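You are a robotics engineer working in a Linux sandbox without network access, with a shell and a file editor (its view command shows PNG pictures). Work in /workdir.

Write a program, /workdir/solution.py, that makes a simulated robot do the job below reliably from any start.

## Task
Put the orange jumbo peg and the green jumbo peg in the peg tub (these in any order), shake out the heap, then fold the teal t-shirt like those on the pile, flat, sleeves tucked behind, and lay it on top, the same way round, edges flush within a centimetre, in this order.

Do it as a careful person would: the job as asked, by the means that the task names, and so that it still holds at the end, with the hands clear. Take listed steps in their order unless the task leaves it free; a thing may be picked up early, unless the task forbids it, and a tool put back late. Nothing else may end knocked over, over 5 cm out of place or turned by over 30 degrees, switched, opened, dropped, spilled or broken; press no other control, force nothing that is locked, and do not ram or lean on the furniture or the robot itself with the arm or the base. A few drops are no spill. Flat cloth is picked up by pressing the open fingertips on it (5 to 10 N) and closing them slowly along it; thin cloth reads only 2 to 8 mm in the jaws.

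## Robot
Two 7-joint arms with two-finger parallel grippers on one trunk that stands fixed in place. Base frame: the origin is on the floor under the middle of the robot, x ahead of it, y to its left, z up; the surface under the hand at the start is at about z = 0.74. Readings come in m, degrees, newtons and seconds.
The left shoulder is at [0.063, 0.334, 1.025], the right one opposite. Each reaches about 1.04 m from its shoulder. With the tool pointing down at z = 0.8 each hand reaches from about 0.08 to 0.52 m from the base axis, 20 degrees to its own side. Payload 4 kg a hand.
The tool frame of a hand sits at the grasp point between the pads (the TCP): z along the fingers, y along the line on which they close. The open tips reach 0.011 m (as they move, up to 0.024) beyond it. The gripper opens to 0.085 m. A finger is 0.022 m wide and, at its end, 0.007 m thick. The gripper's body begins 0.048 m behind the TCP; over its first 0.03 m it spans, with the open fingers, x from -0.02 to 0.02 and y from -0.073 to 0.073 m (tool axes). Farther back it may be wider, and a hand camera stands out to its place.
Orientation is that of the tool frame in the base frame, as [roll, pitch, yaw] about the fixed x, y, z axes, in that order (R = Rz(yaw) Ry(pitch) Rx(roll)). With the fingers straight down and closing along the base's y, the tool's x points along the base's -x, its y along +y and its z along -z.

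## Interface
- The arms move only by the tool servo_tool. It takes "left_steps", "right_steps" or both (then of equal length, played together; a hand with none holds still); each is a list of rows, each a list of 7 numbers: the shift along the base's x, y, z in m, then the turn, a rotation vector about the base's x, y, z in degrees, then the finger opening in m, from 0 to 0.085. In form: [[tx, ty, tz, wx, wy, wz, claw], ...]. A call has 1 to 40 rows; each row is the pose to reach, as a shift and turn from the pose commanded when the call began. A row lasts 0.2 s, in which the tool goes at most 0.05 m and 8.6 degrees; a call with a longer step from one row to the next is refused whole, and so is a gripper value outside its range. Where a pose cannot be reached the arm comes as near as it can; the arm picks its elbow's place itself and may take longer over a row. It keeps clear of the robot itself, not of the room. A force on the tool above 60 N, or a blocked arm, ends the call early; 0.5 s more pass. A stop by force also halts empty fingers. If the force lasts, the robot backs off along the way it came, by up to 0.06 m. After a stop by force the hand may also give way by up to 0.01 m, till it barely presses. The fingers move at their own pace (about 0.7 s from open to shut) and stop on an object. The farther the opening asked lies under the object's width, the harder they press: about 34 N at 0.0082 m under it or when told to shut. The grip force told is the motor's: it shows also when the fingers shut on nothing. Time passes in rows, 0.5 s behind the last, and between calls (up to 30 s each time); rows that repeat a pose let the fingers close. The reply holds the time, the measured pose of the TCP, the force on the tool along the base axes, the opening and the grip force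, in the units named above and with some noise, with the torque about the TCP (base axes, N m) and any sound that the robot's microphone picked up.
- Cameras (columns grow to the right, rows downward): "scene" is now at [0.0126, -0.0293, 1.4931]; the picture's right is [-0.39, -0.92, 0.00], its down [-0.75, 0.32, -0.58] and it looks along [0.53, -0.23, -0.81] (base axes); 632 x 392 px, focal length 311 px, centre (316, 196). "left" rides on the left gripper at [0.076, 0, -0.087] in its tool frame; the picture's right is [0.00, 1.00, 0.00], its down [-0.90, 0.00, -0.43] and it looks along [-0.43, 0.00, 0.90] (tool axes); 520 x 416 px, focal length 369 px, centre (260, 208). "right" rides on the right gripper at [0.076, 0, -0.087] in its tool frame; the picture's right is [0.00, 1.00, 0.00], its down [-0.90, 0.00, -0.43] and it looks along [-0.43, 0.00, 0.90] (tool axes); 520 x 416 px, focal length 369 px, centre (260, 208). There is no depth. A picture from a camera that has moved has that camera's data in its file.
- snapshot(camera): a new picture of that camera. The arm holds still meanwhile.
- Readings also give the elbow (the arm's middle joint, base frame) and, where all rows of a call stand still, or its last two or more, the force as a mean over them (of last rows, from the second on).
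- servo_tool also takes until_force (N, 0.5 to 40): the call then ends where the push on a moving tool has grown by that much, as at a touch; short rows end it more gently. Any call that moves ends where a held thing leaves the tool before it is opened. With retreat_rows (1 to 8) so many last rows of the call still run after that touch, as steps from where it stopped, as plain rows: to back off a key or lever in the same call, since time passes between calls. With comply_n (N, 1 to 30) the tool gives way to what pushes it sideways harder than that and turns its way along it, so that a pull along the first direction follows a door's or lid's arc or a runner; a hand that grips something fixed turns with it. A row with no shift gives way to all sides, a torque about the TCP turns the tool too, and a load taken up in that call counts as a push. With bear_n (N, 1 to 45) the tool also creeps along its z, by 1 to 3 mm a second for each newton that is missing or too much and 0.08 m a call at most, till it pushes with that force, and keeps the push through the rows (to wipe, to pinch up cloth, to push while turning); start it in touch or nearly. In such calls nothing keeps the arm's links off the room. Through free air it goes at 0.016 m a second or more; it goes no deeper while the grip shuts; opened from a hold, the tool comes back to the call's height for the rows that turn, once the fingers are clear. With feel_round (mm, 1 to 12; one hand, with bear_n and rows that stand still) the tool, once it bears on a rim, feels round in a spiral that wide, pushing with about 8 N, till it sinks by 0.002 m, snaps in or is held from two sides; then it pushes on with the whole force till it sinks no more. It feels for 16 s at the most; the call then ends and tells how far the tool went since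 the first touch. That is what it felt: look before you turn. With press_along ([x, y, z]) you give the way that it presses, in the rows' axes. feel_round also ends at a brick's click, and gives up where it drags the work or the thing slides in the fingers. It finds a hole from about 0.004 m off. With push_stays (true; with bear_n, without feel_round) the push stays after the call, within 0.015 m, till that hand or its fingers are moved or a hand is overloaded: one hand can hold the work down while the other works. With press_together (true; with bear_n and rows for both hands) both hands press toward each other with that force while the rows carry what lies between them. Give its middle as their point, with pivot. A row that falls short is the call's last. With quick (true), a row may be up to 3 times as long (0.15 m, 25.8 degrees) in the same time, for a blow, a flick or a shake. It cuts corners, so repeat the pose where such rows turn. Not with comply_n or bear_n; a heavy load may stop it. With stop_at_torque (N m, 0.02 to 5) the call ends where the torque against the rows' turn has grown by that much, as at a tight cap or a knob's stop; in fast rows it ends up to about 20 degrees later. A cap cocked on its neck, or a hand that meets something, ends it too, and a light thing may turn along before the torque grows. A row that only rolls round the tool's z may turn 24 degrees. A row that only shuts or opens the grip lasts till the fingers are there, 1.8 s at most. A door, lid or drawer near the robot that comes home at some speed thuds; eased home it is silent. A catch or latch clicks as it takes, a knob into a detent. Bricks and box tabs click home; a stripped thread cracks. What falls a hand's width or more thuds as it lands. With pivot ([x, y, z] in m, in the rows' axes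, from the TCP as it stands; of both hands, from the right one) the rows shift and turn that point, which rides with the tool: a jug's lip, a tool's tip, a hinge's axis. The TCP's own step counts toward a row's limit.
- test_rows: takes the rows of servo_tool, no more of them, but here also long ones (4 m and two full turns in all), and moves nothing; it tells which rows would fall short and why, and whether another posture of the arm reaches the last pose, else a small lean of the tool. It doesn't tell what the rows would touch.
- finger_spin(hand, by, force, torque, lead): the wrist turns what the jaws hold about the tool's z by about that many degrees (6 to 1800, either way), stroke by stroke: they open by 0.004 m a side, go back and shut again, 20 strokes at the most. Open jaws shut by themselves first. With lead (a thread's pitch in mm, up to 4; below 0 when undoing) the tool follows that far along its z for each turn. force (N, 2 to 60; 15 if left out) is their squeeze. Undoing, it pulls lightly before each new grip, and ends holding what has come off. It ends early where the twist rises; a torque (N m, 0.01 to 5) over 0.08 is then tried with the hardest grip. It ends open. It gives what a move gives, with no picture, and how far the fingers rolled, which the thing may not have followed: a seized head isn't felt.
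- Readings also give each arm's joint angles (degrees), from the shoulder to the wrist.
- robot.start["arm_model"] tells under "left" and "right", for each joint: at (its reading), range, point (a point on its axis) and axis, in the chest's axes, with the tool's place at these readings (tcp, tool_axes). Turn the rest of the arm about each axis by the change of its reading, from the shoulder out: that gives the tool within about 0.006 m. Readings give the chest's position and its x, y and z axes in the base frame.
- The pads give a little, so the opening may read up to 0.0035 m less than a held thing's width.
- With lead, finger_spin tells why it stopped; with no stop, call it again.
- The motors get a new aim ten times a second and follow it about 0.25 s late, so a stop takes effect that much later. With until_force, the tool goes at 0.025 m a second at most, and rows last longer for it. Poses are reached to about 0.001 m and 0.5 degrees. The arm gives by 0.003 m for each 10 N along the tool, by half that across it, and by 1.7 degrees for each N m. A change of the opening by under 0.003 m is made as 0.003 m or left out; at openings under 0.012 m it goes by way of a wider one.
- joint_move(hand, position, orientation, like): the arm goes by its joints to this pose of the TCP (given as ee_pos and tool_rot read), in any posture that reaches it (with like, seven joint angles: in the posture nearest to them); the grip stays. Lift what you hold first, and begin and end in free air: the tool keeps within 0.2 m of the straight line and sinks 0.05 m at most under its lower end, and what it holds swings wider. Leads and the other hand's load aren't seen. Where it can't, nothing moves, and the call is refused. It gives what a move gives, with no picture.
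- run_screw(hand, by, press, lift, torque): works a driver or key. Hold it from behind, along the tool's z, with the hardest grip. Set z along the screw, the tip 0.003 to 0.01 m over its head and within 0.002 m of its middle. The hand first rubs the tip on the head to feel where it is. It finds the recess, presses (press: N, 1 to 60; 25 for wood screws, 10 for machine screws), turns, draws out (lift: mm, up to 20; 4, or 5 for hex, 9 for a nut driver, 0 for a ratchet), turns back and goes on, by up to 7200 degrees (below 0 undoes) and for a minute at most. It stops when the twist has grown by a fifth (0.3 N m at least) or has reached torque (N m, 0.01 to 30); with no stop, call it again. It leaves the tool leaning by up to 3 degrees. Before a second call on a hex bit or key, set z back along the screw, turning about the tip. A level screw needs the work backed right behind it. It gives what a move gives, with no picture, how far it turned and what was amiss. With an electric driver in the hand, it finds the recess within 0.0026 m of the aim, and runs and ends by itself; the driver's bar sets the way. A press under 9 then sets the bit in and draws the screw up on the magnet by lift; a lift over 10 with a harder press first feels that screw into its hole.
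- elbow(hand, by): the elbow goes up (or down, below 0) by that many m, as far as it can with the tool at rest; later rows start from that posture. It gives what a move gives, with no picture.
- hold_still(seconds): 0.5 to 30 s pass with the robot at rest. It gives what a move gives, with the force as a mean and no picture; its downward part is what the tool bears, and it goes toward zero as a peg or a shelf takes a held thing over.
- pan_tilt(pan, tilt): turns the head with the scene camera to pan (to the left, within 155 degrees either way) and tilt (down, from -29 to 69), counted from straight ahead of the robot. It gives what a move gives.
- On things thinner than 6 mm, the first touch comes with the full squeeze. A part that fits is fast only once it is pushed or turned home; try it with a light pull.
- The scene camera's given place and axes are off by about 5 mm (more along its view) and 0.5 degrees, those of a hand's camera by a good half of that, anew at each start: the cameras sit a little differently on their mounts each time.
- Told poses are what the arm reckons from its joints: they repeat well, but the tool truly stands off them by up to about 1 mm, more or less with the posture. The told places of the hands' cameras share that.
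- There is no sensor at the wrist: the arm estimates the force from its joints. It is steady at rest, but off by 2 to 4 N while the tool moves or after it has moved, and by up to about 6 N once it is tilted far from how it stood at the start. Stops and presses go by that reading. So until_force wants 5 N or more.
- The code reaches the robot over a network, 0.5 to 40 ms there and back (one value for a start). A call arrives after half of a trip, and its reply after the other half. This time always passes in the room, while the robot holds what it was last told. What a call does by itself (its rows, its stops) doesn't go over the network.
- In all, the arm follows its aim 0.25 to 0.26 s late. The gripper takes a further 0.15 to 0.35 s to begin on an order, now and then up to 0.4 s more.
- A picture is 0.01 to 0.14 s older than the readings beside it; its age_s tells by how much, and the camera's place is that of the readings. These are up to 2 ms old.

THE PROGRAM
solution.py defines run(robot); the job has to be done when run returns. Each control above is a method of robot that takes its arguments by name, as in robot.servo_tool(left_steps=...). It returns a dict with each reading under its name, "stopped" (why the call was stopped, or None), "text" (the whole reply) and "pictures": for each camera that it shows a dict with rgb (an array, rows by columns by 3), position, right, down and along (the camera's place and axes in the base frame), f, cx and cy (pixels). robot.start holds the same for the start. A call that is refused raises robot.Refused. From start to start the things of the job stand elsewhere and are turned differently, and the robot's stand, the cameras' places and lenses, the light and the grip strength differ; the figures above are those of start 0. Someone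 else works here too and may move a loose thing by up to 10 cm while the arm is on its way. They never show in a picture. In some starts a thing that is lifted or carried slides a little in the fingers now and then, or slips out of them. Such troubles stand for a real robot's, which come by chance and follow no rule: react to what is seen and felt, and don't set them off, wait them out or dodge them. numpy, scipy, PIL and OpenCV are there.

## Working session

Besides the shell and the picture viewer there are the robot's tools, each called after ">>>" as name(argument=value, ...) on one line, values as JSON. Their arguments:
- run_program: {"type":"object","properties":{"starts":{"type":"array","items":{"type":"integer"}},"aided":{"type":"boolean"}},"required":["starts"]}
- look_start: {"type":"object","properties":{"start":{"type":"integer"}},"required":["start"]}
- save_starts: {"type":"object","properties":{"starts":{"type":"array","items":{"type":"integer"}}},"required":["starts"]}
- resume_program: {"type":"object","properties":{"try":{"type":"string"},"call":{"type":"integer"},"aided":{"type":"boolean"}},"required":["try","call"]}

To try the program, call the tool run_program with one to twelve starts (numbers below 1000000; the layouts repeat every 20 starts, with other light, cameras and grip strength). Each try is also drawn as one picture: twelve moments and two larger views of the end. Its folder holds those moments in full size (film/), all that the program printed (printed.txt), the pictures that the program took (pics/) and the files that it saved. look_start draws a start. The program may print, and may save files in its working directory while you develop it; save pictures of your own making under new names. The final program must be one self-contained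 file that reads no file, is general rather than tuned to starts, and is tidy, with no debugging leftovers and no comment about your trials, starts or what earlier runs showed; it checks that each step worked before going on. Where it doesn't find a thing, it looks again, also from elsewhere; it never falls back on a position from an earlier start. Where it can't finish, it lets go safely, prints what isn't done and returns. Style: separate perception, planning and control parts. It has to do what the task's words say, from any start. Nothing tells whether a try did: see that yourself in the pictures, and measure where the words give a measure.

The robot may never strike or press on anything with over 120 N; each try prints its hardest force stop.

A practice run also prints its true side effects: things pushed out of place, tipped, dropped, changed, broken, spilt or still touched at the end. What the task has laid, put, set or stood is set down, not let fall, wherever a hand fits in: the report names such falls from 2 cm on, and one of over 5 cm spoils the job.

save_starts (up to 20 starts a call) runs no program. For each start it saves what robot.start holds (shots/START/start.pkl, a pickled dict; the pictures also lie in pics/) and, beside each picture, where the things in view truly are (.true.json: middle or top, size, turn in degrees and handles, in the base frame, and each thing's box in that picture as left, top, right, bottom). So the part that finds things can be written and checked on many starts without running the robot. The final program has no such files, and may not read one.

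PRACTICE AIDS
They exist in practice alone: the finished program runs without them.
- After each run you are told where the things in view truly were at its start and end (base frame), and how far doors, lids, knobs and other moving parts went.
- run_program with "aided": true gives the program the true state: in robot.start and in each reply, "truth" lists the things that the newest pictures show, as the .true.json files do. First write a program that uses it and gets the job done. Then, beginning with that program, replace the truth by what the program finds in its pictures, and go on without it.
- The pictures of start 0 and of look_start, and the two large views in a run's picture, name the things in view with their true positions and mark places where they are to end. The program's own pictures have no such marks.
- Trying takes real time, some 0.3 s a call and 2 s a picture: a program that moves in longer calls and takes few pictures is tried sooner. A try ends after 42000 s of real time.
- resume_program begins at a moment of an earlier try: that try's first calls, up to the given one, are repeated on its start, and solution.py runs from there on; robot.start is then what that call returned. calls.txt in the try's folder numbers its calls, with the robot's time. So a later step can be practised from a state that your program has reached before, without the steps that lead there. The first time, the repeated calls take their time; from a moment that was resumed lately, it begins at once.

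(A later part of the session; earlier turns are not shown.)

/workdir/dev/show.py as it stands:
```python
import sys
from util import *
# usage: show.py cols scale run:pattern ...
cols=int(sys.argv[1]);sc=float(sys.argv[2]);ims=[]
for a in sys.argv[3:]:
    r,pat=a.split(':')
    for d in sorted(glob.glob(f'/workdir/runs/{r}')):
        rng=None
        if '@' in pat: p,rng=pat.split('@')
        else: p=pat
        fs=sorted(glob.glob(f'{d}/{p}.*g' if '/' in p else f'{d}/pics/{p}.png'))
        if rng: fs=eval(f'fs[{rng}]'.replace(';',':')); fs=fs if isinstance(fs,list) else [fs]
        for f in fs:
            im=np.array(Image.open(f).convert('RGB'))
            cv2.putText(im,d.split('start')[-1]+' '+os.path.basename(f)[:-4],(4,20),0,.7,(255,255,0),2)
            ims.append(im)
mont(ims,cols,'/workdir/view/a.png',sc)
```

View /workdir/view/a.png

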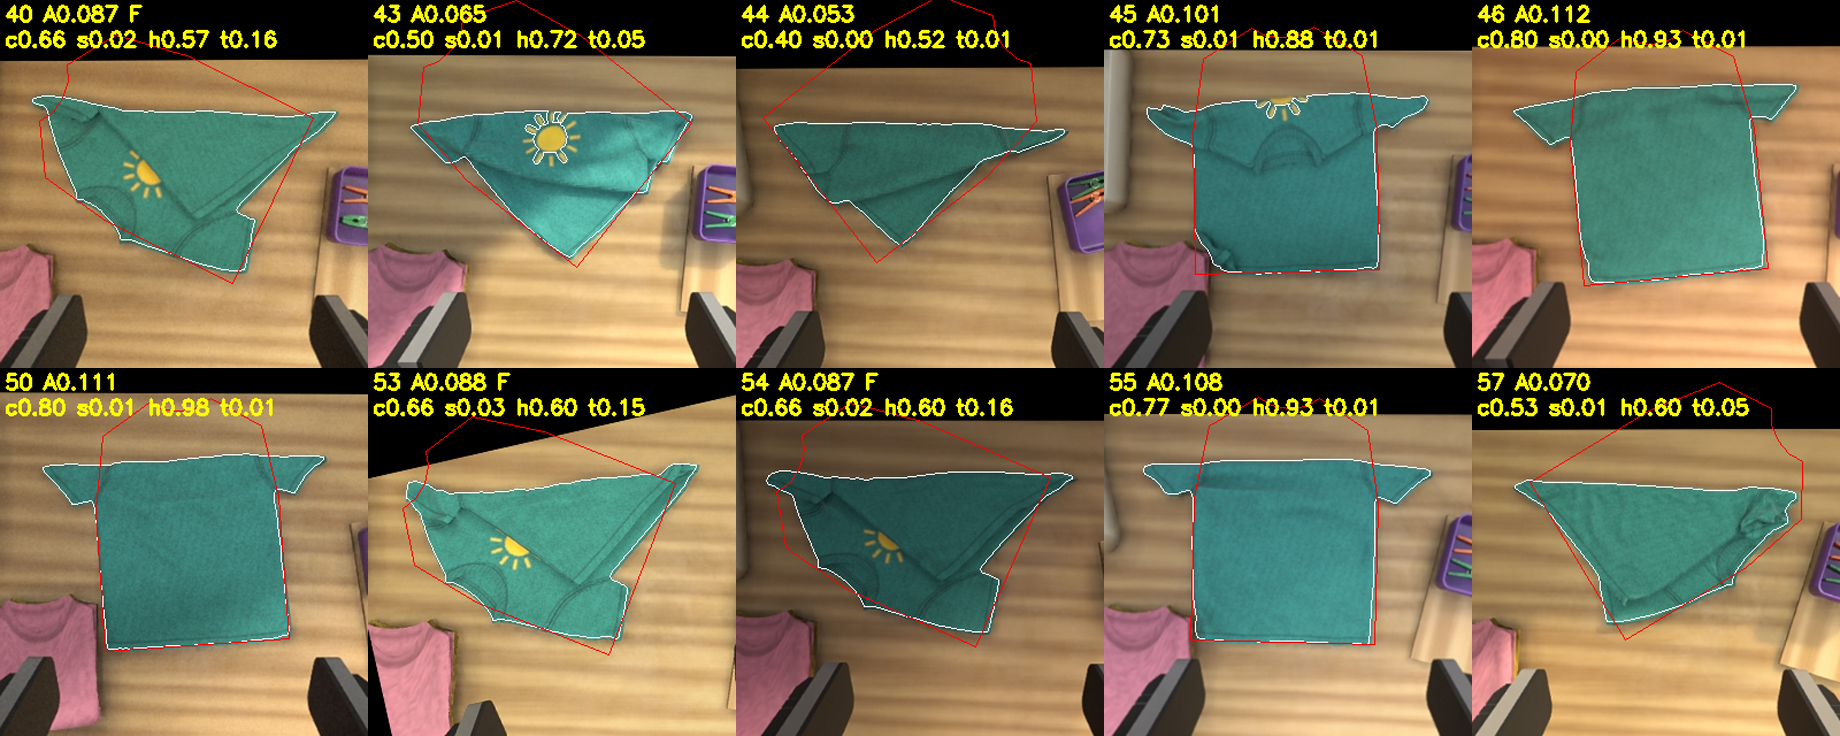

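```bash
cd /workdir && sed -n '/^def side_fold/,/^@dev/p' runs/011_start19/solution.py; grep -v "> track" runs/016_start44/log.txt | sed -n '40,72p' | cut -c1-140 | sed 's/ q \[.*//' | paste - - | cut -c1-230; grep -A2 "bear_n\|until_force': 5" runs/016_start40/log.txt runs/016_start53/log.txt | grep -v "> track" | tail -32 | cut -c15-150 | sed 's/ q \[.*//'
```

```text
def side_fold(A,robot,S,YF,gap=0.04,allow=0.007):
    W=[]
    for a in (0,45,90,135,165,180):
        w={}
        for h,p in S.items():
            yf=YF[h];r=p[1]-yf;s=np.sign(r)
            y=yf+r*np.cos(np.radians(a))+s*allow*a/180
            w[h]=np.array([p[0],y,0.765+0.008*(a>0)+0.75*abs(r)*np.sin(np.radians(a))])
        W.append(w)
    T=tracks(A,{h:[w[h] for w in W] for h in HANDS},{h:[90]*6 for h in HANDS},[1]*6)
    pinch(A,T[0],gap=gap,n=5)
    A.go(*T[1:],step=0.025);robot.snapshot(camera='scene')
    A.set_gap(HANDS,0.03)
    A.go({h:A.pose[h].but(shift=[0,0.0,0.05]) for h in HANDS},{h:A.pose[h].but(shift=[0,0.0,0.15],gap=OPEN) for h in HANDS})
@dev
#24 servo 2  t=49.1 real=45 	      r [ 0.66  -0.226  0.868] F [-0.2, 2.2, 0.6] gap 0.0299 0.0
#25 servo 1  t=50.5 real=46 	      r [ 0.66  -0.227  0.867] F [-0.9, 1.6, 2.0] gap 0.0853 0.1
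#26 joint 0  t=56.7 real=50 	      r [ 0.507 -0.221  1.049] F [0.5, -0.4, 1.8] gap 0.0853 0.1
#27 snap right own [ 0.555 -0.026  0.741  0.546  0.046  0.741  0.649  0.103  0.741  0.474 -0.002  0.741] neck [0.573, 0.137, 0.745] open 0.2	#28 joint 0  t=64.6 real=57 
      r [ 0.538 -0.232  0.895] F [1.4, 0.8, 1.6] gap 0.0853 0.1	#29 snap right own [ 0.555 -0.026  0.741  0.546  0.046  0.741  0.649  0.103  0.741  0.474 -0.002  0.741] neck [0.573, 0.137, 0.745] open 0.2
#30 servo 2  t=66.0 real=59 	      r [ 0.544 -0.239  0.821] F [-0.2, 1.2, 2.5] gap 0.0368 0.0
#31 servo 21 {'until_force': 6} t=70.3 real=62 STOP stopped in row 19 (right hand): the force on the tool changed by as much as was asked; t	      r [ 0.544 -0.239  0.776] F [0.5, -0.4, 0.8] gap 0.0368 0.1
#32 servo 1  t=71.0 real=63 	      r [ 0.543 -0.24   0.779] F [-0.3, -0.5, 0.8] gap 0.0368 0.0
#33 servo 1  t=72.3 real=64 	      r [ 0.543 -0.24   0.779] F [0.5, 0.0, 0.9] gap 0.0 27.3
#34 servo 2  t=73.2 real=65 	      r [ 0.543 -0.24   0.84 ] F [1.1, 1.3, -0.3] gap 0.0 27.0
#35 servo 1  t=74.4 real=65 	      r [ 0.543 -0.24   0.865] F [1.1, 0.7, 0.4] gap 0.0853 0.0
#36 joint 0  t=79.0 real=68 	      r [ 0.359 -0.46   1.101] F [1.5, 0.5, -0.2] gap 0.0853 0.1
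#37 joint 0  t=81.8 real=70 	      r [ 0.508 -0.221  1.049] F [0.6, 1.2, 0.9] gap 0.0853 0.1
#38 snap right own [ 0.555 -0.026  0.741  0.546  0.046  0.741  0.649  0.103  0.741  0.474 -0.002  0.741] neck [0.573, 0.137, 0.745] open 0.2	#39 joint 0  t=89.8 real=77 
      r [ 0.489 -0.228  0.895] F [0.5, 0.6, 2.0] gap 0.0853 0.1	#40 snap right own [ 0.555 -0.026  0.741  0.546  0.046  0.741  0.649  0.103  0.741  0.474 -0.002  0.741] neck [0.573, 0.137, 0.745] open 0.2
#41 servo 2  t=91.7 real=79 	      r [ 0.495 -0.238  0.822] F [0.7, 0.5, 2.4] gap 0.0368 0.1
#42 servo 21 {'until_force': 6} t=96.2 real=82 STOP stopped in row 20 (right hand): the force on the tool changed by as much as was asked; t	
40/log.txt:#59 servo 11 {'bear_n': 7.0, 'press_along': [0, 0, -1]} t=134.2 real=500 
40/log.txt-      r [ 0.494 -0.173  0.767] F [-1.5, -0.4, 6.7] gap 0.0036 35.0
40/log.txt-#60 servo 1  t=135.9 real=525 

40/log.txt:#70 servo 11 {'bear_n': 7.0, 'press_along': [0, 0, -1]} t=167.6 real=899 
40/log.txt-      l [ 0.502 -0.048  0.766] F [0.5, -0.1, 6.2] gap 0.0036 34.1

40/log.txt:#72 servo 10 {'until_force': 5} t=174.2 real=985 
40/log.txt-      l [0.442 0.109 1.176] F [0.7, -4.7, -3.3] gap 0.0036 34.3
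40/log.txt-      r [ 0.451 -0.417  1.18 ] F [-0.1, 2.8, -0.4] gap 0.0036 34.9

53/log.txt:#22 servo 22 {'until_force': 5} t=47.1 real=45 STOP stopped in row 22 (right hand): the force on the tool changed by as much 
53/log.txt-      r [ 0.698 -0.325  0.778] F [-1.2, 0.3, 0.5] gap 0.02 36.4
53/log.txt-#23 servo 1  t=49.0 real=47 

53/log.txt:#37 servo 22 {'until_force': 5} t=78.9 real=76 STOP stopped in row 22 (right hand): the force on the tool changed by as much 
53/log.txt-      r [ 0.74  -0.331  0.78 ] F [-1.6, 0.5, -0.2] gap 0.0196 36.9
53/log.txt-#38 servo 1  t=79.8 real=77 

53/log.txt:#49 servo 15 {'bear_n': 7.9, 'press_along': [0, 0, -1]} t=105.5 real=198 
53/log.txt-      l [0.578 0.041 0.767] F [0.0, 1.0, 7.4] gap 0.0072 4.0

53/log.txt:#58 servo 11 {'bear_n': 7.0, 'press_along': [0, 0, -1]} t=129.1 real=527 
53/log.txt-      r [ 0.775 -0.023  0.768] F [-0.5, 1.3, 6.9] gap 0.0036 37.1
53/log.txt-#59 servo 1  t=130.8 real=553 

53/log.txt:#69 servo 11 {'bear_n': 7.0, 'press_along': [0, 0, -1]} t=157.2 real=882 
53/log.txt-      l [0.754 0.037 0.769] F [-0.2, 1.3, 6.8] gap 0.0036 34.1

53/log.txt:#71 servo 12 {'until_force': 5} t=163.7 real=965 STOP stopped in row 12 (left hand): the force on the tool changed by as much
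53/log.txt-      l [0.633 0.244 1.177] F [0.4, -2.1, -0.1] gap 0.0032 33.6
53/log.txt-      r [ 0.636 -0.276  1.184] F [0.2, 3.3, -2.2] gap 0.0036 37.0
```

```bash
cd /workdir && python3 dev/show.py 4 0.75 '016_start44:*right@7;11' '016_start43:*scene@-4;' '016_start46:*scene@-4;'
```

```text
(no output)
```

View /workdir/view/a.png

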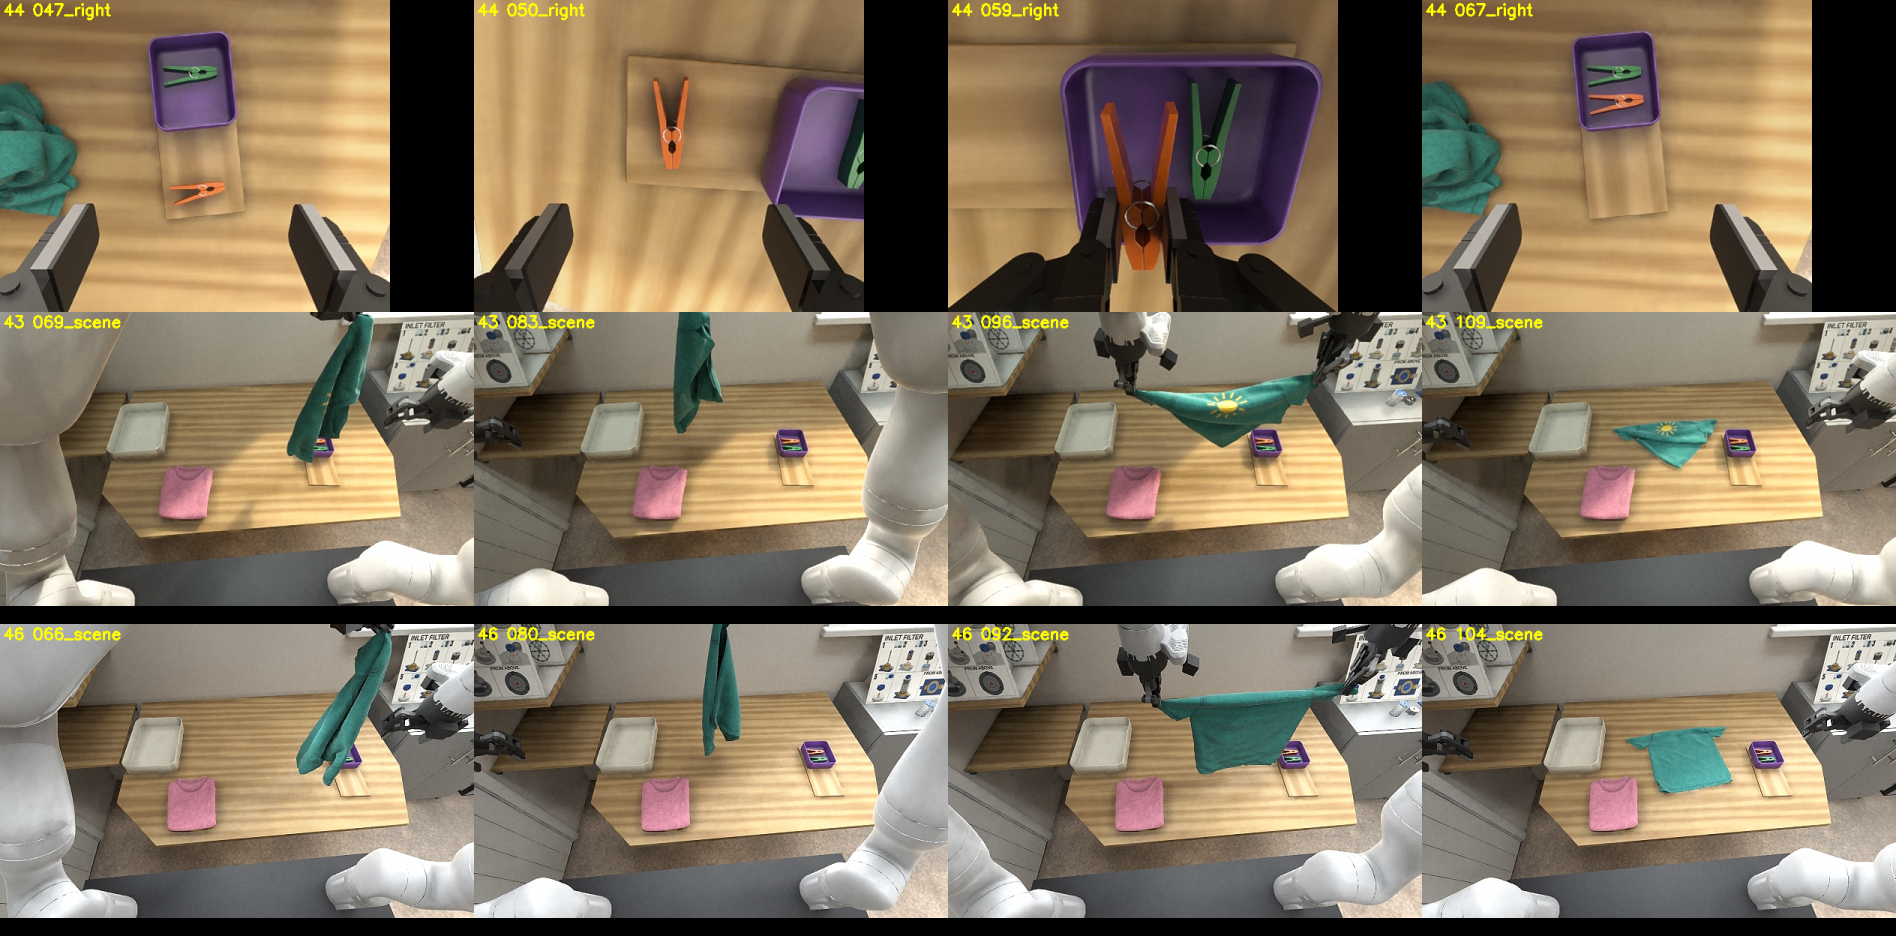

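```bash
cd /workdir; ls; ls src dev; wc -l src/*.py; cat src/10_geometry.py src/20_perception.py
```

```text
__pycache__
dev
pics
runs
shots
solution.py
src
start0
view
dev:
base0.py
benches.py
common.py
e.py
e1.py
hooks.py
kin0.py
last.py
lib.py
mk.sh
mock.py
show.py
t.py
tv.py
util.py
x.py

src:
10_geometry.py
20_perception.py
30_planning.py
40_control.py
50_job.py
  173 src/10_geometry.py
  321 src/20_perception.py
  219 src/30_planning.py
  196 src/40_control.py
  217 src/50_job.py
 1126 total
import cv2
import numpy as np
from scipy import ndimage, optimize
from scipy.spatial import distance
from scipy.spatial.transform import Rotation

HANDS = ("left", "right")
SIDE = {"left": 1, "right": -1}
OTHER = {"left": "right", "right": "left"}
UP = np.array([0.0, 0.0, 1.0])
OPEN = 0.085
TABLE = 0.74
TUB_RIM = TABLE + 0.05
PILE_TOP = TABLE + 0.042
PEG_THICKNESS = 0.012
HAND_BALLS = np.array([[0, 0, -0.25, 0.047], [0, 0, -0.19, 0.047], [0, 0, -0.13, 0.042],
                       [0, 0.03, -0.07, 0.03], [0, -0.03, -0.07, 0.03], [0, 0, -0.02, 0.02],
                       [0.07, 0.03, -0.1, 0.025], [0.07, -0.03, -0.1, 0.025], [-0.06, 0, -0.11, 0.022]])
BALLS = np.r_[[0.055] * 4, [0.05] * 4, HAND_BALLS[:, 3]]
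FINGER_BALL = 13
CAMERA_PLACE, CAMERA_PITCH = np.array([0.076, 0.0, -0.087]), 64.5


class Trouble(Exception):
    """A step did not work out."""


# ---------------------------------------------------------------- geometry

def unit(v):
    v = np.asarray(v, float)
    return v / max(np.linalg.norm(v), 1e-12)


def heading(degrees):
    return np.array([np.cos(np.radians(degrees)), np.sin(np.radians(degrees))])


def bearing(v):
    return float(np.degrees(np.arctan2(v[1], v[0])))


def wrap(degrees, period=360.0):
    return (degrees + period / 2) % period - period / 2


def left_of(v):
    return np.array([-v[1], v[0]])


def at(xy, z):
    return np.array([xy[0], xy[1], z], float)


def turn2(degrees):
    c, s = heading(degrees)
    return np.array([[c, -s], [s, c]])


def tip_reach(gap):
    """How far the fingertips stand out beyond the tool point."""
    return 0.024 - 0.013 * (gap / OPEN) ** 2.3


def tool(azimuth, pitch=90.0, roll=0.0):
    """Fingers pointing toward an azimuth and pitched down; at roll 0 the camera is on top and the jaws are level."""
    level = Rotation.from_matrix([[0, 0, 1], [0, -1, 0], [1, 0, 0]])
    return (Rotation.from_euler("ZY", [azimuth, pitch], degrees=True) * level
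            * Rotation.from_euler("z", roll, degrees=True))


class Pose:
    """Where a hand is to be: tool place, tool turn and finger opening."""

    def __init__(self, p, rot, gap):
        self.p, self.rot, self.gap = np.array(p, float), rot, float(gap)

    def but(self, p=None, rot=None, gap=None, shift=(0.0, 0.0, 0.0)):
        return Pose((self.p if p is None else np.asarray(p)) + shift, self.rot if rot is None else rot,
                    self.gap if gap is None else gap)

    def toward(self, other, share):
        turn = (other.rot * self.rot.inv()).as_rotvec()
        return Pose(self.p + share * (other.p - self.p), Rotation.from_rotvec(share * turn) * self.rot,
                    self.gap + share * (other.gap - self.gap))

    def angle_to(self, other):
        return float(np.degrees((other.rot * self.rot.inv()).magnitude()))

    @property
    def ahead(self):
        return self.rot.apply(UP)

    @property
    def tip(self):
        return self.p + tip_reach(self.gap) * self.ahead

    @property
    def jaws(self):
        return bearing(self.rot.apply([0, 1, 0]))

    def opened(self, gap):
        """The pose with another opening and the fingertips in the same place."""
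        return Pose(self.tip - tip_reach(gap) * self.ahead, self.rot, gap)


class Kinematics:
    """One arm's joints, from the model that the robot tells at the start."""

    def __init__(self, start, hand):
        model = start["arm_model"][hand]
        axes, chest = np.array(start["chest axes"]).T, np.array(start["chest position"])
        self.side = SIDE[hand]
        self.zero = np.radians(model["at"])
        self.limits = np.radians(model["range"])
        self.points = np.array(model["point"]) @ axes.T + chest
        self.axes = np.array([unit(axes @ a) for a in model["axis"]])
        self.cross = [np.cross(np.eye(3), a) for a in self.axes]
        self.tcp = axes @ model["tcp"] + chest
        self.tool_axes = axes @ np.array(model["tool_axes"]).T
        self.shoulder = self.points[0, :2]

    def forward(self, q):
        """Tool place, tool axes, and each joint's point and axis."""
        turn, shift, points, axes = np.eye(3), np.zeros(3), [], []
        for point, axis, k, angle in zip(self.points, self.axes, self.cross, q - self.zero):
            points.append(turn @ point + shift)
            axes.append(turn @ axis)
            step = np.eye(3) + np.sin(angle) * k + (1 - np.cos(angle)) * k @ k
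            shift = shift + turn @ (point - step @ point)
            turn = turn @ step
        return turn @ self.tcp + shift, turn @ self.tool_axes, np.array(points), np.array(axes)

    def azimuth(self, p):
        return bearing(np.asarray(p)[:2] - self.shoulder)

    def posture(self, p, rot):
        """Elbow-up joint angles for a tool pose, or None where there are none."""
        axes = rot.as_matrix()
        shoulder = at(self.shoulder, self.points[1, 2])
        wrist = np.asarray(p) - axes[:, 2] * np.linalg.norm(self.tcp - self.points[5])
        upper = np.linalg.norm(self.points[3] - self.points[1])
        fore = np.linalg.norm(self.points[5] - self.points[3])
        span = np.linalg.norm(wrist - shoulder)
        if not upper - fore < span < upper + fore:
            return None
        q = np.zeros(7)
        q[0] = -self.side * np.radians(self.azimuth(wrist))
        q[1] = (np.arccos((wrist - shoulder)[2] / span)
                - np.arccos((upper ** 2 + span ** 2 - fore ** 2) / (2 * upper * span)))
        q[3] = np.pi - np.arccos((upper ** 2 + fore ** 2 - span ** 2) / (2 * upper * fore))
        _, straight, _, joint_axes = self.forward(q)
        rest = Rotation.from_matrix(axes @ straight.T)
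        basis = np.stack([np.cross(joint_axes[5], straight[:, 2]), joint_axes[5], straight[:, 2]], 1)
        local = basis.T @ rest.as_matrix() @ basis
        q[4] = self.side * np.arctan2(local[1, 2], local[0, 2])
        q[5] = np.arccos(np.clip(local[2, 2], -1, 1))
        q[6] = self.side * np.arctan2(local[2, 1], -local[2, 0])
        return q if np.all((q > self.limits[:, 0]) & (q < self.limits[:, 1])) else None

    def ease(self, q):
        """Degrees that a posture keeps from joint ends and from singular postures."""
        ends = np.minimum(q - self.limits[:, 0], self.limits[:, 1] - q)
        return float(np.degrees(min(ends.min(), abs(q[1]) + 0.12, abs(q[5]), q[3] / 2)))

    def body(self, q):
        """Middles of the balls that stand for the arm and its hand; their radii are BALLS."""
        tcp, axes, points, _ = self.forward(q)
        links = [points[a] + share * (points[b] - points[a])
                 for a, b in ((1, 3), (3, 5)) for share in (0.25, 0.5, 0.75, 1.0)]
        return np.vstack([links, tcp + HAND_BALLS[:, :3] @ axes.T])


# ---------------------------------------------------------------- perception

# hue range in degrees, least saturation, least brightness
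COLOURS = {"teal": (152, 205, 0.18, 0.03), "pink": (312, 370, 0.16, 0.15), "purple": (245, 305, 0.18, 0.1),
           "yellow": (36, 70, 0.35, 0.2), "orange": (5, 40, 0.25, 0.25), "green": (90, 175, 0.2, 0.1)}

# A t-shirt's body as (across, along) from the middle of its collar, and the room that its sleeves may take.
SHIRT_WIDTH, SHIRT_LENGTH, NECK_HALF = 0.32, 0.425, 0.054
HALF_BODY = np.array([[0, 0.018], [0.03, 0.014], [NECK_HALF, 0], [0.138, 0.053], [0.16, 0.18], [0.16, SHIRT_LENGTH]])
BODY = np.vstack([HALF_BODY, HALF_BODY[::-1] * [-1, 1]])
SLEEVES = np.array([[0.13, 0.04], [0.27, 0.04], [0.27, 0.23], [-0.27, 0.23], [-0.27, 0.04], [-0.13, 0.04]])

# Half of a peg's outline in mm, from its handles to its jaws, and the least match: lying on its side, or on one arm.
PEG_ON_SIDE = (np.array([[3, 0], [0, 3.5], [-39, 10.5], [-39, 14.3], [-3, 10.3], [27, 8.3], [39, 5], [39, 0], [24, 0],
                         [18, 3.3], [11, 0]]), 0.53)
PEG_ON_ARM = (np.array([[-39, 0], [-39, 8.5], [39, 8.5], [39, 0]]), 0.7)


class View:
    """One picture with its camera; gap is the opening of the fingers before a hand's camera."""

    def __init__(self, picture, gap=None):
        self.rgb = np.asarray(picture["rgb"], np.float32) / 255
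        self.position = np.array(picture["position"], float)
        self.axes = np.array([picture["right"], picture["down"], picture["along"]], float)
        self.f, self.centre = float(picture["f"]), np.array([picture["cx"], picture["cy"]], float)
        self.gap = gap

    def sample(self, points):
        """The colours at points in the room, and which of them are in the picture and clear of the fingers."""
        local = (points - self.position) @ self.axes.T
        flat = local[..., :2] / np.maximum(local[..., 2:], 1e-3)
        pixels = (self.centre - 0.5 + self.f * flat).astype(np.float32)
        seen = np.all((pixels >= 0) & (pixels <= np.array(self.rgb.shape[1::-1]) - 1), -1)
        if self.gap is not None:
            seen &= (np.abs(flat[..., 0]) < 4.1 * self.gap - 0.02) | (flat[..., 1] < 0.06 + 0.8 * self.gap)
        return cv2.remap(self.rgb, pixels, None, cv2.INTER_LINEAR), seen


class Map:
    """A view laid out on a plane: a level one, or with axes given, any other."""

    def __init__(self, view, centre, half, cell, axes=((1, 0, 0), (0, 1, 0))):
        axes = np.array(axes, float)
        self.cell, self.corner = cell, axes @ centre - half
        steps = np.arange(-half, half, cell)
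        self.rgb, self.seen = view.sample(centre + np.stack(np.meshgrid(steps, steps), -1) @ axes)
        self.hue, self.saturation, self.brightness = cv2.split(cv2.cvtColor(
            cv2.GaussianBlur(self.rgb, (0, 0), 0.7), cv2.COLOR_RGB2HSV))

    def coloured(self, name):
        low, high, saturation, brightness = COLOURS[name]
        return (((self.hue - low) % 360 <= high - low) & (self.saturation >= saturation)
                & (self.brightness >= brightness))

    def points(self, mask):
        return self.corner + self.cell * np.argwhere(mask)[:, ::-1]

    def cells(self, points):
        return (np.asarray(points) - self.corner) / self.cell

    def read(self, field, points):
        return ndimage.map_coordinates(field, self.cells(points).T[::-1], order=1, mode="nearest")

    def disc(self, radius):
        return cv2.getStructuringElement(cv2.MORPH_ELLIPSE, (2 * max(1, round(radius / self.cell)) + 1,) * 2)

    def blobs(self, mask, least_area, bridge):
        """The patches of a mask with their holes filled, largest first."""
        mask = cv2.morphologyEx(mask.astype(np.uint8), cv2.MORPH_CLOSE, self.disc(bridge))
        labels, count = ndimage.label(ndimage.binary_fill_holes(mask))
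        areas = np.bincount(labels.ravel(), minlength=count + 1)[1:] * self.cell ** 2
        return [labels == k + 1 for k in np.argsort(-areas) if areas[k] >= least_area]

    def whole(self, mask):
        """Whether all of a patch is in view."""
        inside = np.pad(self.seen[1:-1, 1:-1], 1)
        return bool(inside[ndimage.binary_dilation(mask)].all())


class Box:
    """A rectangle on a level: its length runs along ahead."""

    def __init__(self, points, ahead):
        self.ahead, self.left = unit(ahead), left_of(unit(ahead))
        local = points @ np.array([self.ahead, self.left]).T
        low, high = np.percentile(local, [0.05, 99.95], 0)
        self.length, self.width = high - low
        self.centre = (low + high) / 2 @ np.array([self.ahead, self.left])

    def local(self, points):
        return (np.asarray(points) - self.centre) @ np.array([self.ahead, self.left]).T

    def place(self, along, across):
        return self.centre + along * self.ahead + across * self.left

    def distance(self, points):
        """How far points lie outside the box; below zero inside it."""
        return (np.abs(self.local(points)) - [self.length / 2, self.width / 2]).max(-1)


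def tightest_box(points):
    _, (first, second), angle = cv2.minAreaRect(points.astype(np.float32))
    return Box(points, heading(angle if first >= second else angle + 90))


def side_edges(local, stations, thickness=0.012):
    """The right and left ends of points, given as (along, across), at each station along them."""
    bands = [local[np.abs(local[:, 0] - s) <= thickness / 2, 1] for s in stations]
    return np.array([(b.min(), b.max()) if len(b) else (np.nan, np.nan) for b in bands])


def squared_box(points, ahead):
    """The box round a folded garment, turned to the line midway between its sides."""
    box = Box(points, ahead)
    for _ in range(2):
        stations = np.linspace(-0.36, 0.36, 13) * box.length
        middles = side_edges(box.local(points), stations).mean(1)
        known = np.isfinite(middles)
        if known.sum() > 2:
            box = Box(points, box.ahead + np.polyfit(stations[known], middles[known], 1)[0] * box.left)
    return box


def neck_notch(box, points):
    """How deep the far end of a box's contents is cut out in the middle."""
    local = box.local(points)[:, ::-1]
    ends = side_edges(local, np.arange(-0.07, 0.0701, 0.005), 0.006)[:, 1]
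    return float(min(np.nanmax(ends[:10]), np.nanmax(ends[-10:])) - np.nanmin(ends[10:-10]))


def find_patch(view, colour, near, z, half, least_area, cell=0.002):
    """The points of the largest patch of a colour, and whether all of it is in view; (None, False) if there is none."""
    plan = Map(view, at(near, z), half, cell)
    patches = plan.blobs(plan.coloured(colour), least_area, 0.003)
    return (plan.points(patches[0]), plan.whole(patches[0])) if patches else (None, False)


def pile_box(points):
    """The box of the pile's top shirt, with ahead toward its collar."""
    box = squared_box(points, tightest_box(points).ahead)
    return max(box, Box(points, -box.ahead), key=lambda b: neck_notch(b, points))


def edge_field(picture, faint):
    """The edges in a picture as two fields that tell their direction, whichever side is the brighter."""
    dx, dy = (np.atleast_3d(cv2.Sobel(picture, -1, *order, scale=1 / 8)) for order in ((1, 0), (0, 1)))
    size = (dx ** 2 + dy ** 2).sum(-1) + faint ** 2
    return (dx ** 2 - dy ** 2).sum(-1) / size, (2 * dx * dy).sum(-1) / size


def peg_match(plan, colour, half_outline, angles):
    """Where colour and edges best match a peg's outline: (score, middle, angle)."""
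    red, green, blue = cv2.split(cv2.GaussianBlur(plan.rgb, (0, 0), 0.5))
    if colour == "orange":
        tint = np.maximum(red - green - np.maximum(0.9 * (green - blue), 2.5 * (blue - green)), -0.1) + 0.6 * red
    else:
        tint = np.maximum(green - np.maximum(red, blue), 0.0)
    edges = edge_field(plan.rgb, 0.03)
    outline = np.vstack([half_outline, half_outline[::-1] * [1, -1]]) / 1000
    best, size = (0.0, None, 0), round(0.048 / plan.cell)
    for angle in angles:
        corners = np.round((outline @ turn2(angle).T / plan.cell + size) * 8 + 3.5).astype(np.int32)
        peg = cv2.resize(cv2.fillPoly(np.zeros((16 * size + 8,) * 2, np.float32), [corners], 1), None,
                         fx=1 / 8, fy=1 / 8, interpolation=cv2.INTER_AREA)
        rim = edge_field(peg, 0.2)
        by_edges = sum(cv2.filter2D(a, -1, b) for a, b in zip(edges, rim)) / np.hypot(*rim).sum()
        window = cv2.dilate((peg > 0.5).astype(np.uint8), plan.disc(0.005)).astype(np.float32)
        window /= window.sum()
        peg -= (peg * window).sum()
        peg /= np.sqrt((peg ** 2 * window).sum())
        mean, square, match = (cv2.filter2D(a, -1, b) for a, b in
                               ((tint, window), (tint ** 2, window), (tint, peg * window)))
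        by_colour = match / np.sqrt(np.maximum(square - mean ** 2, 0) + 0.02 ** 2)
        score = plan.seen * np.sqrt(np.maximum(by_colour, 0) * np.maximum(by_edges, 0))
        top = np.unravel_index(score.argmax(), score.shape)
        if score[top] > best[0]:
            best = (float(score[top]), plan.corner + plan.cell * np.array(top[::-1]), angle)
    return best


def find_peg(view, colour, near, half, shapes=(PEG_ON_SIDE,)):
    """The middle of a peg and the way to its jaws, or None."""
    z = TABLE + 0.023
    for half_outline, least in shapes:
        score, middle, angle = peg_match(Map(view, at(near, z), half, 0.002), colour, half_outline, range(0, 360, 6))
        if score > least:
            _, middle, angle = peg_match(Map(view, at(middle, z), 0.055, 0.001), colour, half_outline,
                                         range(angle - 4, angle + 5, 2))
            return middle, heading(angle)
    return None


def peg_in_tub(view, colour, tub):
    """The middle of what shows of a peg inside the tub, or None."""
    plan = Map(view, at(tub.centre, TABLE + 0.03), 0.09, 0.002)
    points = plan.points(plan.coloured(colour) & plan.seen)
    points = points[tub.distance(points) < -0.009]
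    return points.mean(0) if len(points) * plan.cell ** 2 > 0.0003 else None


def tub_stayed(view, tub):
    """Whether what is seen of the tub is still within its box."""
    points, _ = find_patch(view, "purple", tub.centre, TUB_RIM, 0.2, 0.001)
    return points is not None and np.mean(tub.distance(points) > 0.01) < 0.03


def shows_print(plan, mask):
    """Whether the print of the shirt's front is seen on a patch of cloth."""
    inner = cv2.erode(mask.astype(np.uint8), plan.disc(0.008)) > 0
    return (inner & plan.coloured("yellow")).sum() * plan.cell ** 2 > 0.0008


class Cloth:
    """The shirt as it lies, seen from above."""

    def __init__(self, view, near, z=TABLE + 0.006, half=0.5):
        self.map, self.z = Map(view, at(near, z), half, 0.002), z
        teal = cv2.morphologyEx(self.map.coloured("teal").astype(np.uint8), cv2.MORPH_OPEN, np.ones((2, 2), np.uint8))
        patches = self.map.blobs(teal, 0.006, 0.003)
        self.found = bool(patches)
        if self.found:
            self.mask = patches[0]
            self.points = self.map.points(self.mask)
            self.area = len(self.points) * self.map.cell ** 2
            self.whole = self.map.whole(self.mask)
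            self.front_up = shows_print(self.map, self.mask)
            self.depth = self.map.cell * (ndimage.distance_transform_edt(self.mask)
                                          - ndimage.distance_transform_edt(~self.mask))

    def extreme(self, way, near=None, within=np.inf):
        """The point of the cloth that lies farthest along a way, of those near a place."""
        points = self.points
        if near is not None:
            apart = np.linalg.norm(points - near, axis=1)
            points = points[apart <= max(within, apart.min() + 0.01)]
        reach = points @ unit(way)
        return points[reach > reach.max() - 0.003].mean(0)

    def shift_at(self, view, point):
        """How far from its place a closer view shows the cloth round a point; None if it lies otherwise now."""
        plan = Map(view, at(point, self.z), 0.06, 0.003)
        points, teal = plan.points(plan.seen), plan.coloured("teal")[plan.seen]
        shifts = np.mgrid[-8:9, -8:9].reshape(2, -1).T * 0.002
        wrong = [np.abs(np.clip(0.5 + self.map.read(self.depth, points - shift) / 0.003, 0, 1) - teal).mean()
                 + np.linalg.norm(shift) for shift in shifts]
        return shifts[np.argmin(wrong)] if min(wrong) < 0.13 else None

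    def outward(self, point):
        """The way out of the cloth at a point of its edge."""
        return unit(point - self.points[np.linalg.norm(self.points - point, axis=1) < 0.045].mean(0))


def along_outline(corners, step=0.008):
    return np.vstack([np.linspace(a, b, int(np.linalg.norm(b - a) / step) + 2)[:-1]
                      for a, b in zip(corners[:-1], corners[1:])])


class ShirtFit:
    """The best match of a flat t-shirt to the cloth: collar is the middle of its top, down the way to its hem."""

    HEM = along_outline(np.array([[0.16, 0.26], [0.16, SHIRT_LENGTH], [-0.16, SHIRT_LENGTH], [-0.16, 0.26]]))
    TOP = along_outline(np.vstack([HALF_BODY[3:0:-1] * [-1, 1], HALF_BODY[:4]]))

    def __init__(self, cloth):
        self.cloth = cloth
        self.cell, self.corner = 0.004, np.array([-0.4, -0.2])
        self.body, self.outside = self.templates()
        self.inner = np.argwhere(self.body[::2, ::2] > 0.5)[:, ::-1] * 2 * self.cell + self.corner
        self.sparse = cloth.map.corner + 4 * cloth.map.cell * np.argwhere(cloth.mask[::4, ::4])[:, ::-1]
        fits = [optimize.minimize(lambda x: -self.score(x), start, method="Nelder-Mead",
                                  options={"initial_simplex": start + np.vstack([np.zeros(3), np.diag([0.015, 0.015, 6])]),
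                                           "xatol": 5e-4, "fatol": 1e-4, "maxfev": 200}) for start in self.guesses()]
        best = min(fits, key=lambda fit: fit.fun).x
        self.collar, self.down = best[:2], heading(best[2])
        self.cover, self.spill, self.hem, self.top = self.measures(best)

    def templates(self):
        body, sleeves = (cv2.fillPoly(np.zeros((200, 200), np.float32),
                                      [np.round((shape - self.corner) / self.cell * 16).astype(np.int32)], 1, shift=4)
                         for shape in (BODY, SLEEVES))
        return body, cv2.GaussianBlur(1 - np.maximum(body, sleeves), (0, 0), 1)

    @staticmethod
    def axes(angle):
        return np.array([left_of(heading(angle)), heading(angle)])

    def measures(self, pose):
        """The shares of the body that are covered, of cloth beyond the shirt, and of hem and top on the cloth's edge."""
        axes = self.axes(pose[2])
        inner, hem, top = (self.cloth.map.read(self.cloth.depth, pose[:2] + part @ axes)
                           for part in (self.inner, self.HEM, self.TOP))
        local = ((self.sparse - pose[:2]) @ axes.T - self.corner) / self.cell
        spill = ndimage.map_coordinates(self.outside, local.T[::-1], order=1, cval=1).sum() / len(self.inner)
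        return (np.clip(0.5 + inner / 0.008, 0, 1).mean(), spill,
                np.mean(1 / (1 + (hem / 0.015) ** 2)), np.mean(1 / (1 + (top / 0.008) ** 2)))

    def score(self, pose):
        cover, spill, hem, top = self.measures(pose)
        return cover - 1.5 * spill + 0.35 * hem + 0.15 * top

    def guesses(self):
        """The likeliest poses among those that put the hem at the cloth's far end, for each way."""
        poses = []
        for angle in range(0, 360, 10):
            axes = self.axes(angle)
            local = self.sparse @ axes.T
            end = np.percentile(local[:, 1], 98)
            middle = np.median(local[local[:, 1] > end - 0.15, 0])
            poses.append(np.r_[np.array([middle, end + 0.008 - SHIRT_LENGTH]) @ axes, angle])
        scores = np.array([self.score(pose) for pose in poses])
        peaks = np.flatnonzero((scores >= np.roll(scores, 1)) & (scores >= np.roll(scores, -1)))
        return [poses[k] for k in peaks[np.argsort(-scores[peaks])[:4]]]

    def place(self, across, along):
        return self.collar + across * left_of(self.down) + along * self.down

    def local(self, points):
        return (points - self.collar) @ np.array([left_of(self.down), self.down]).T
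```

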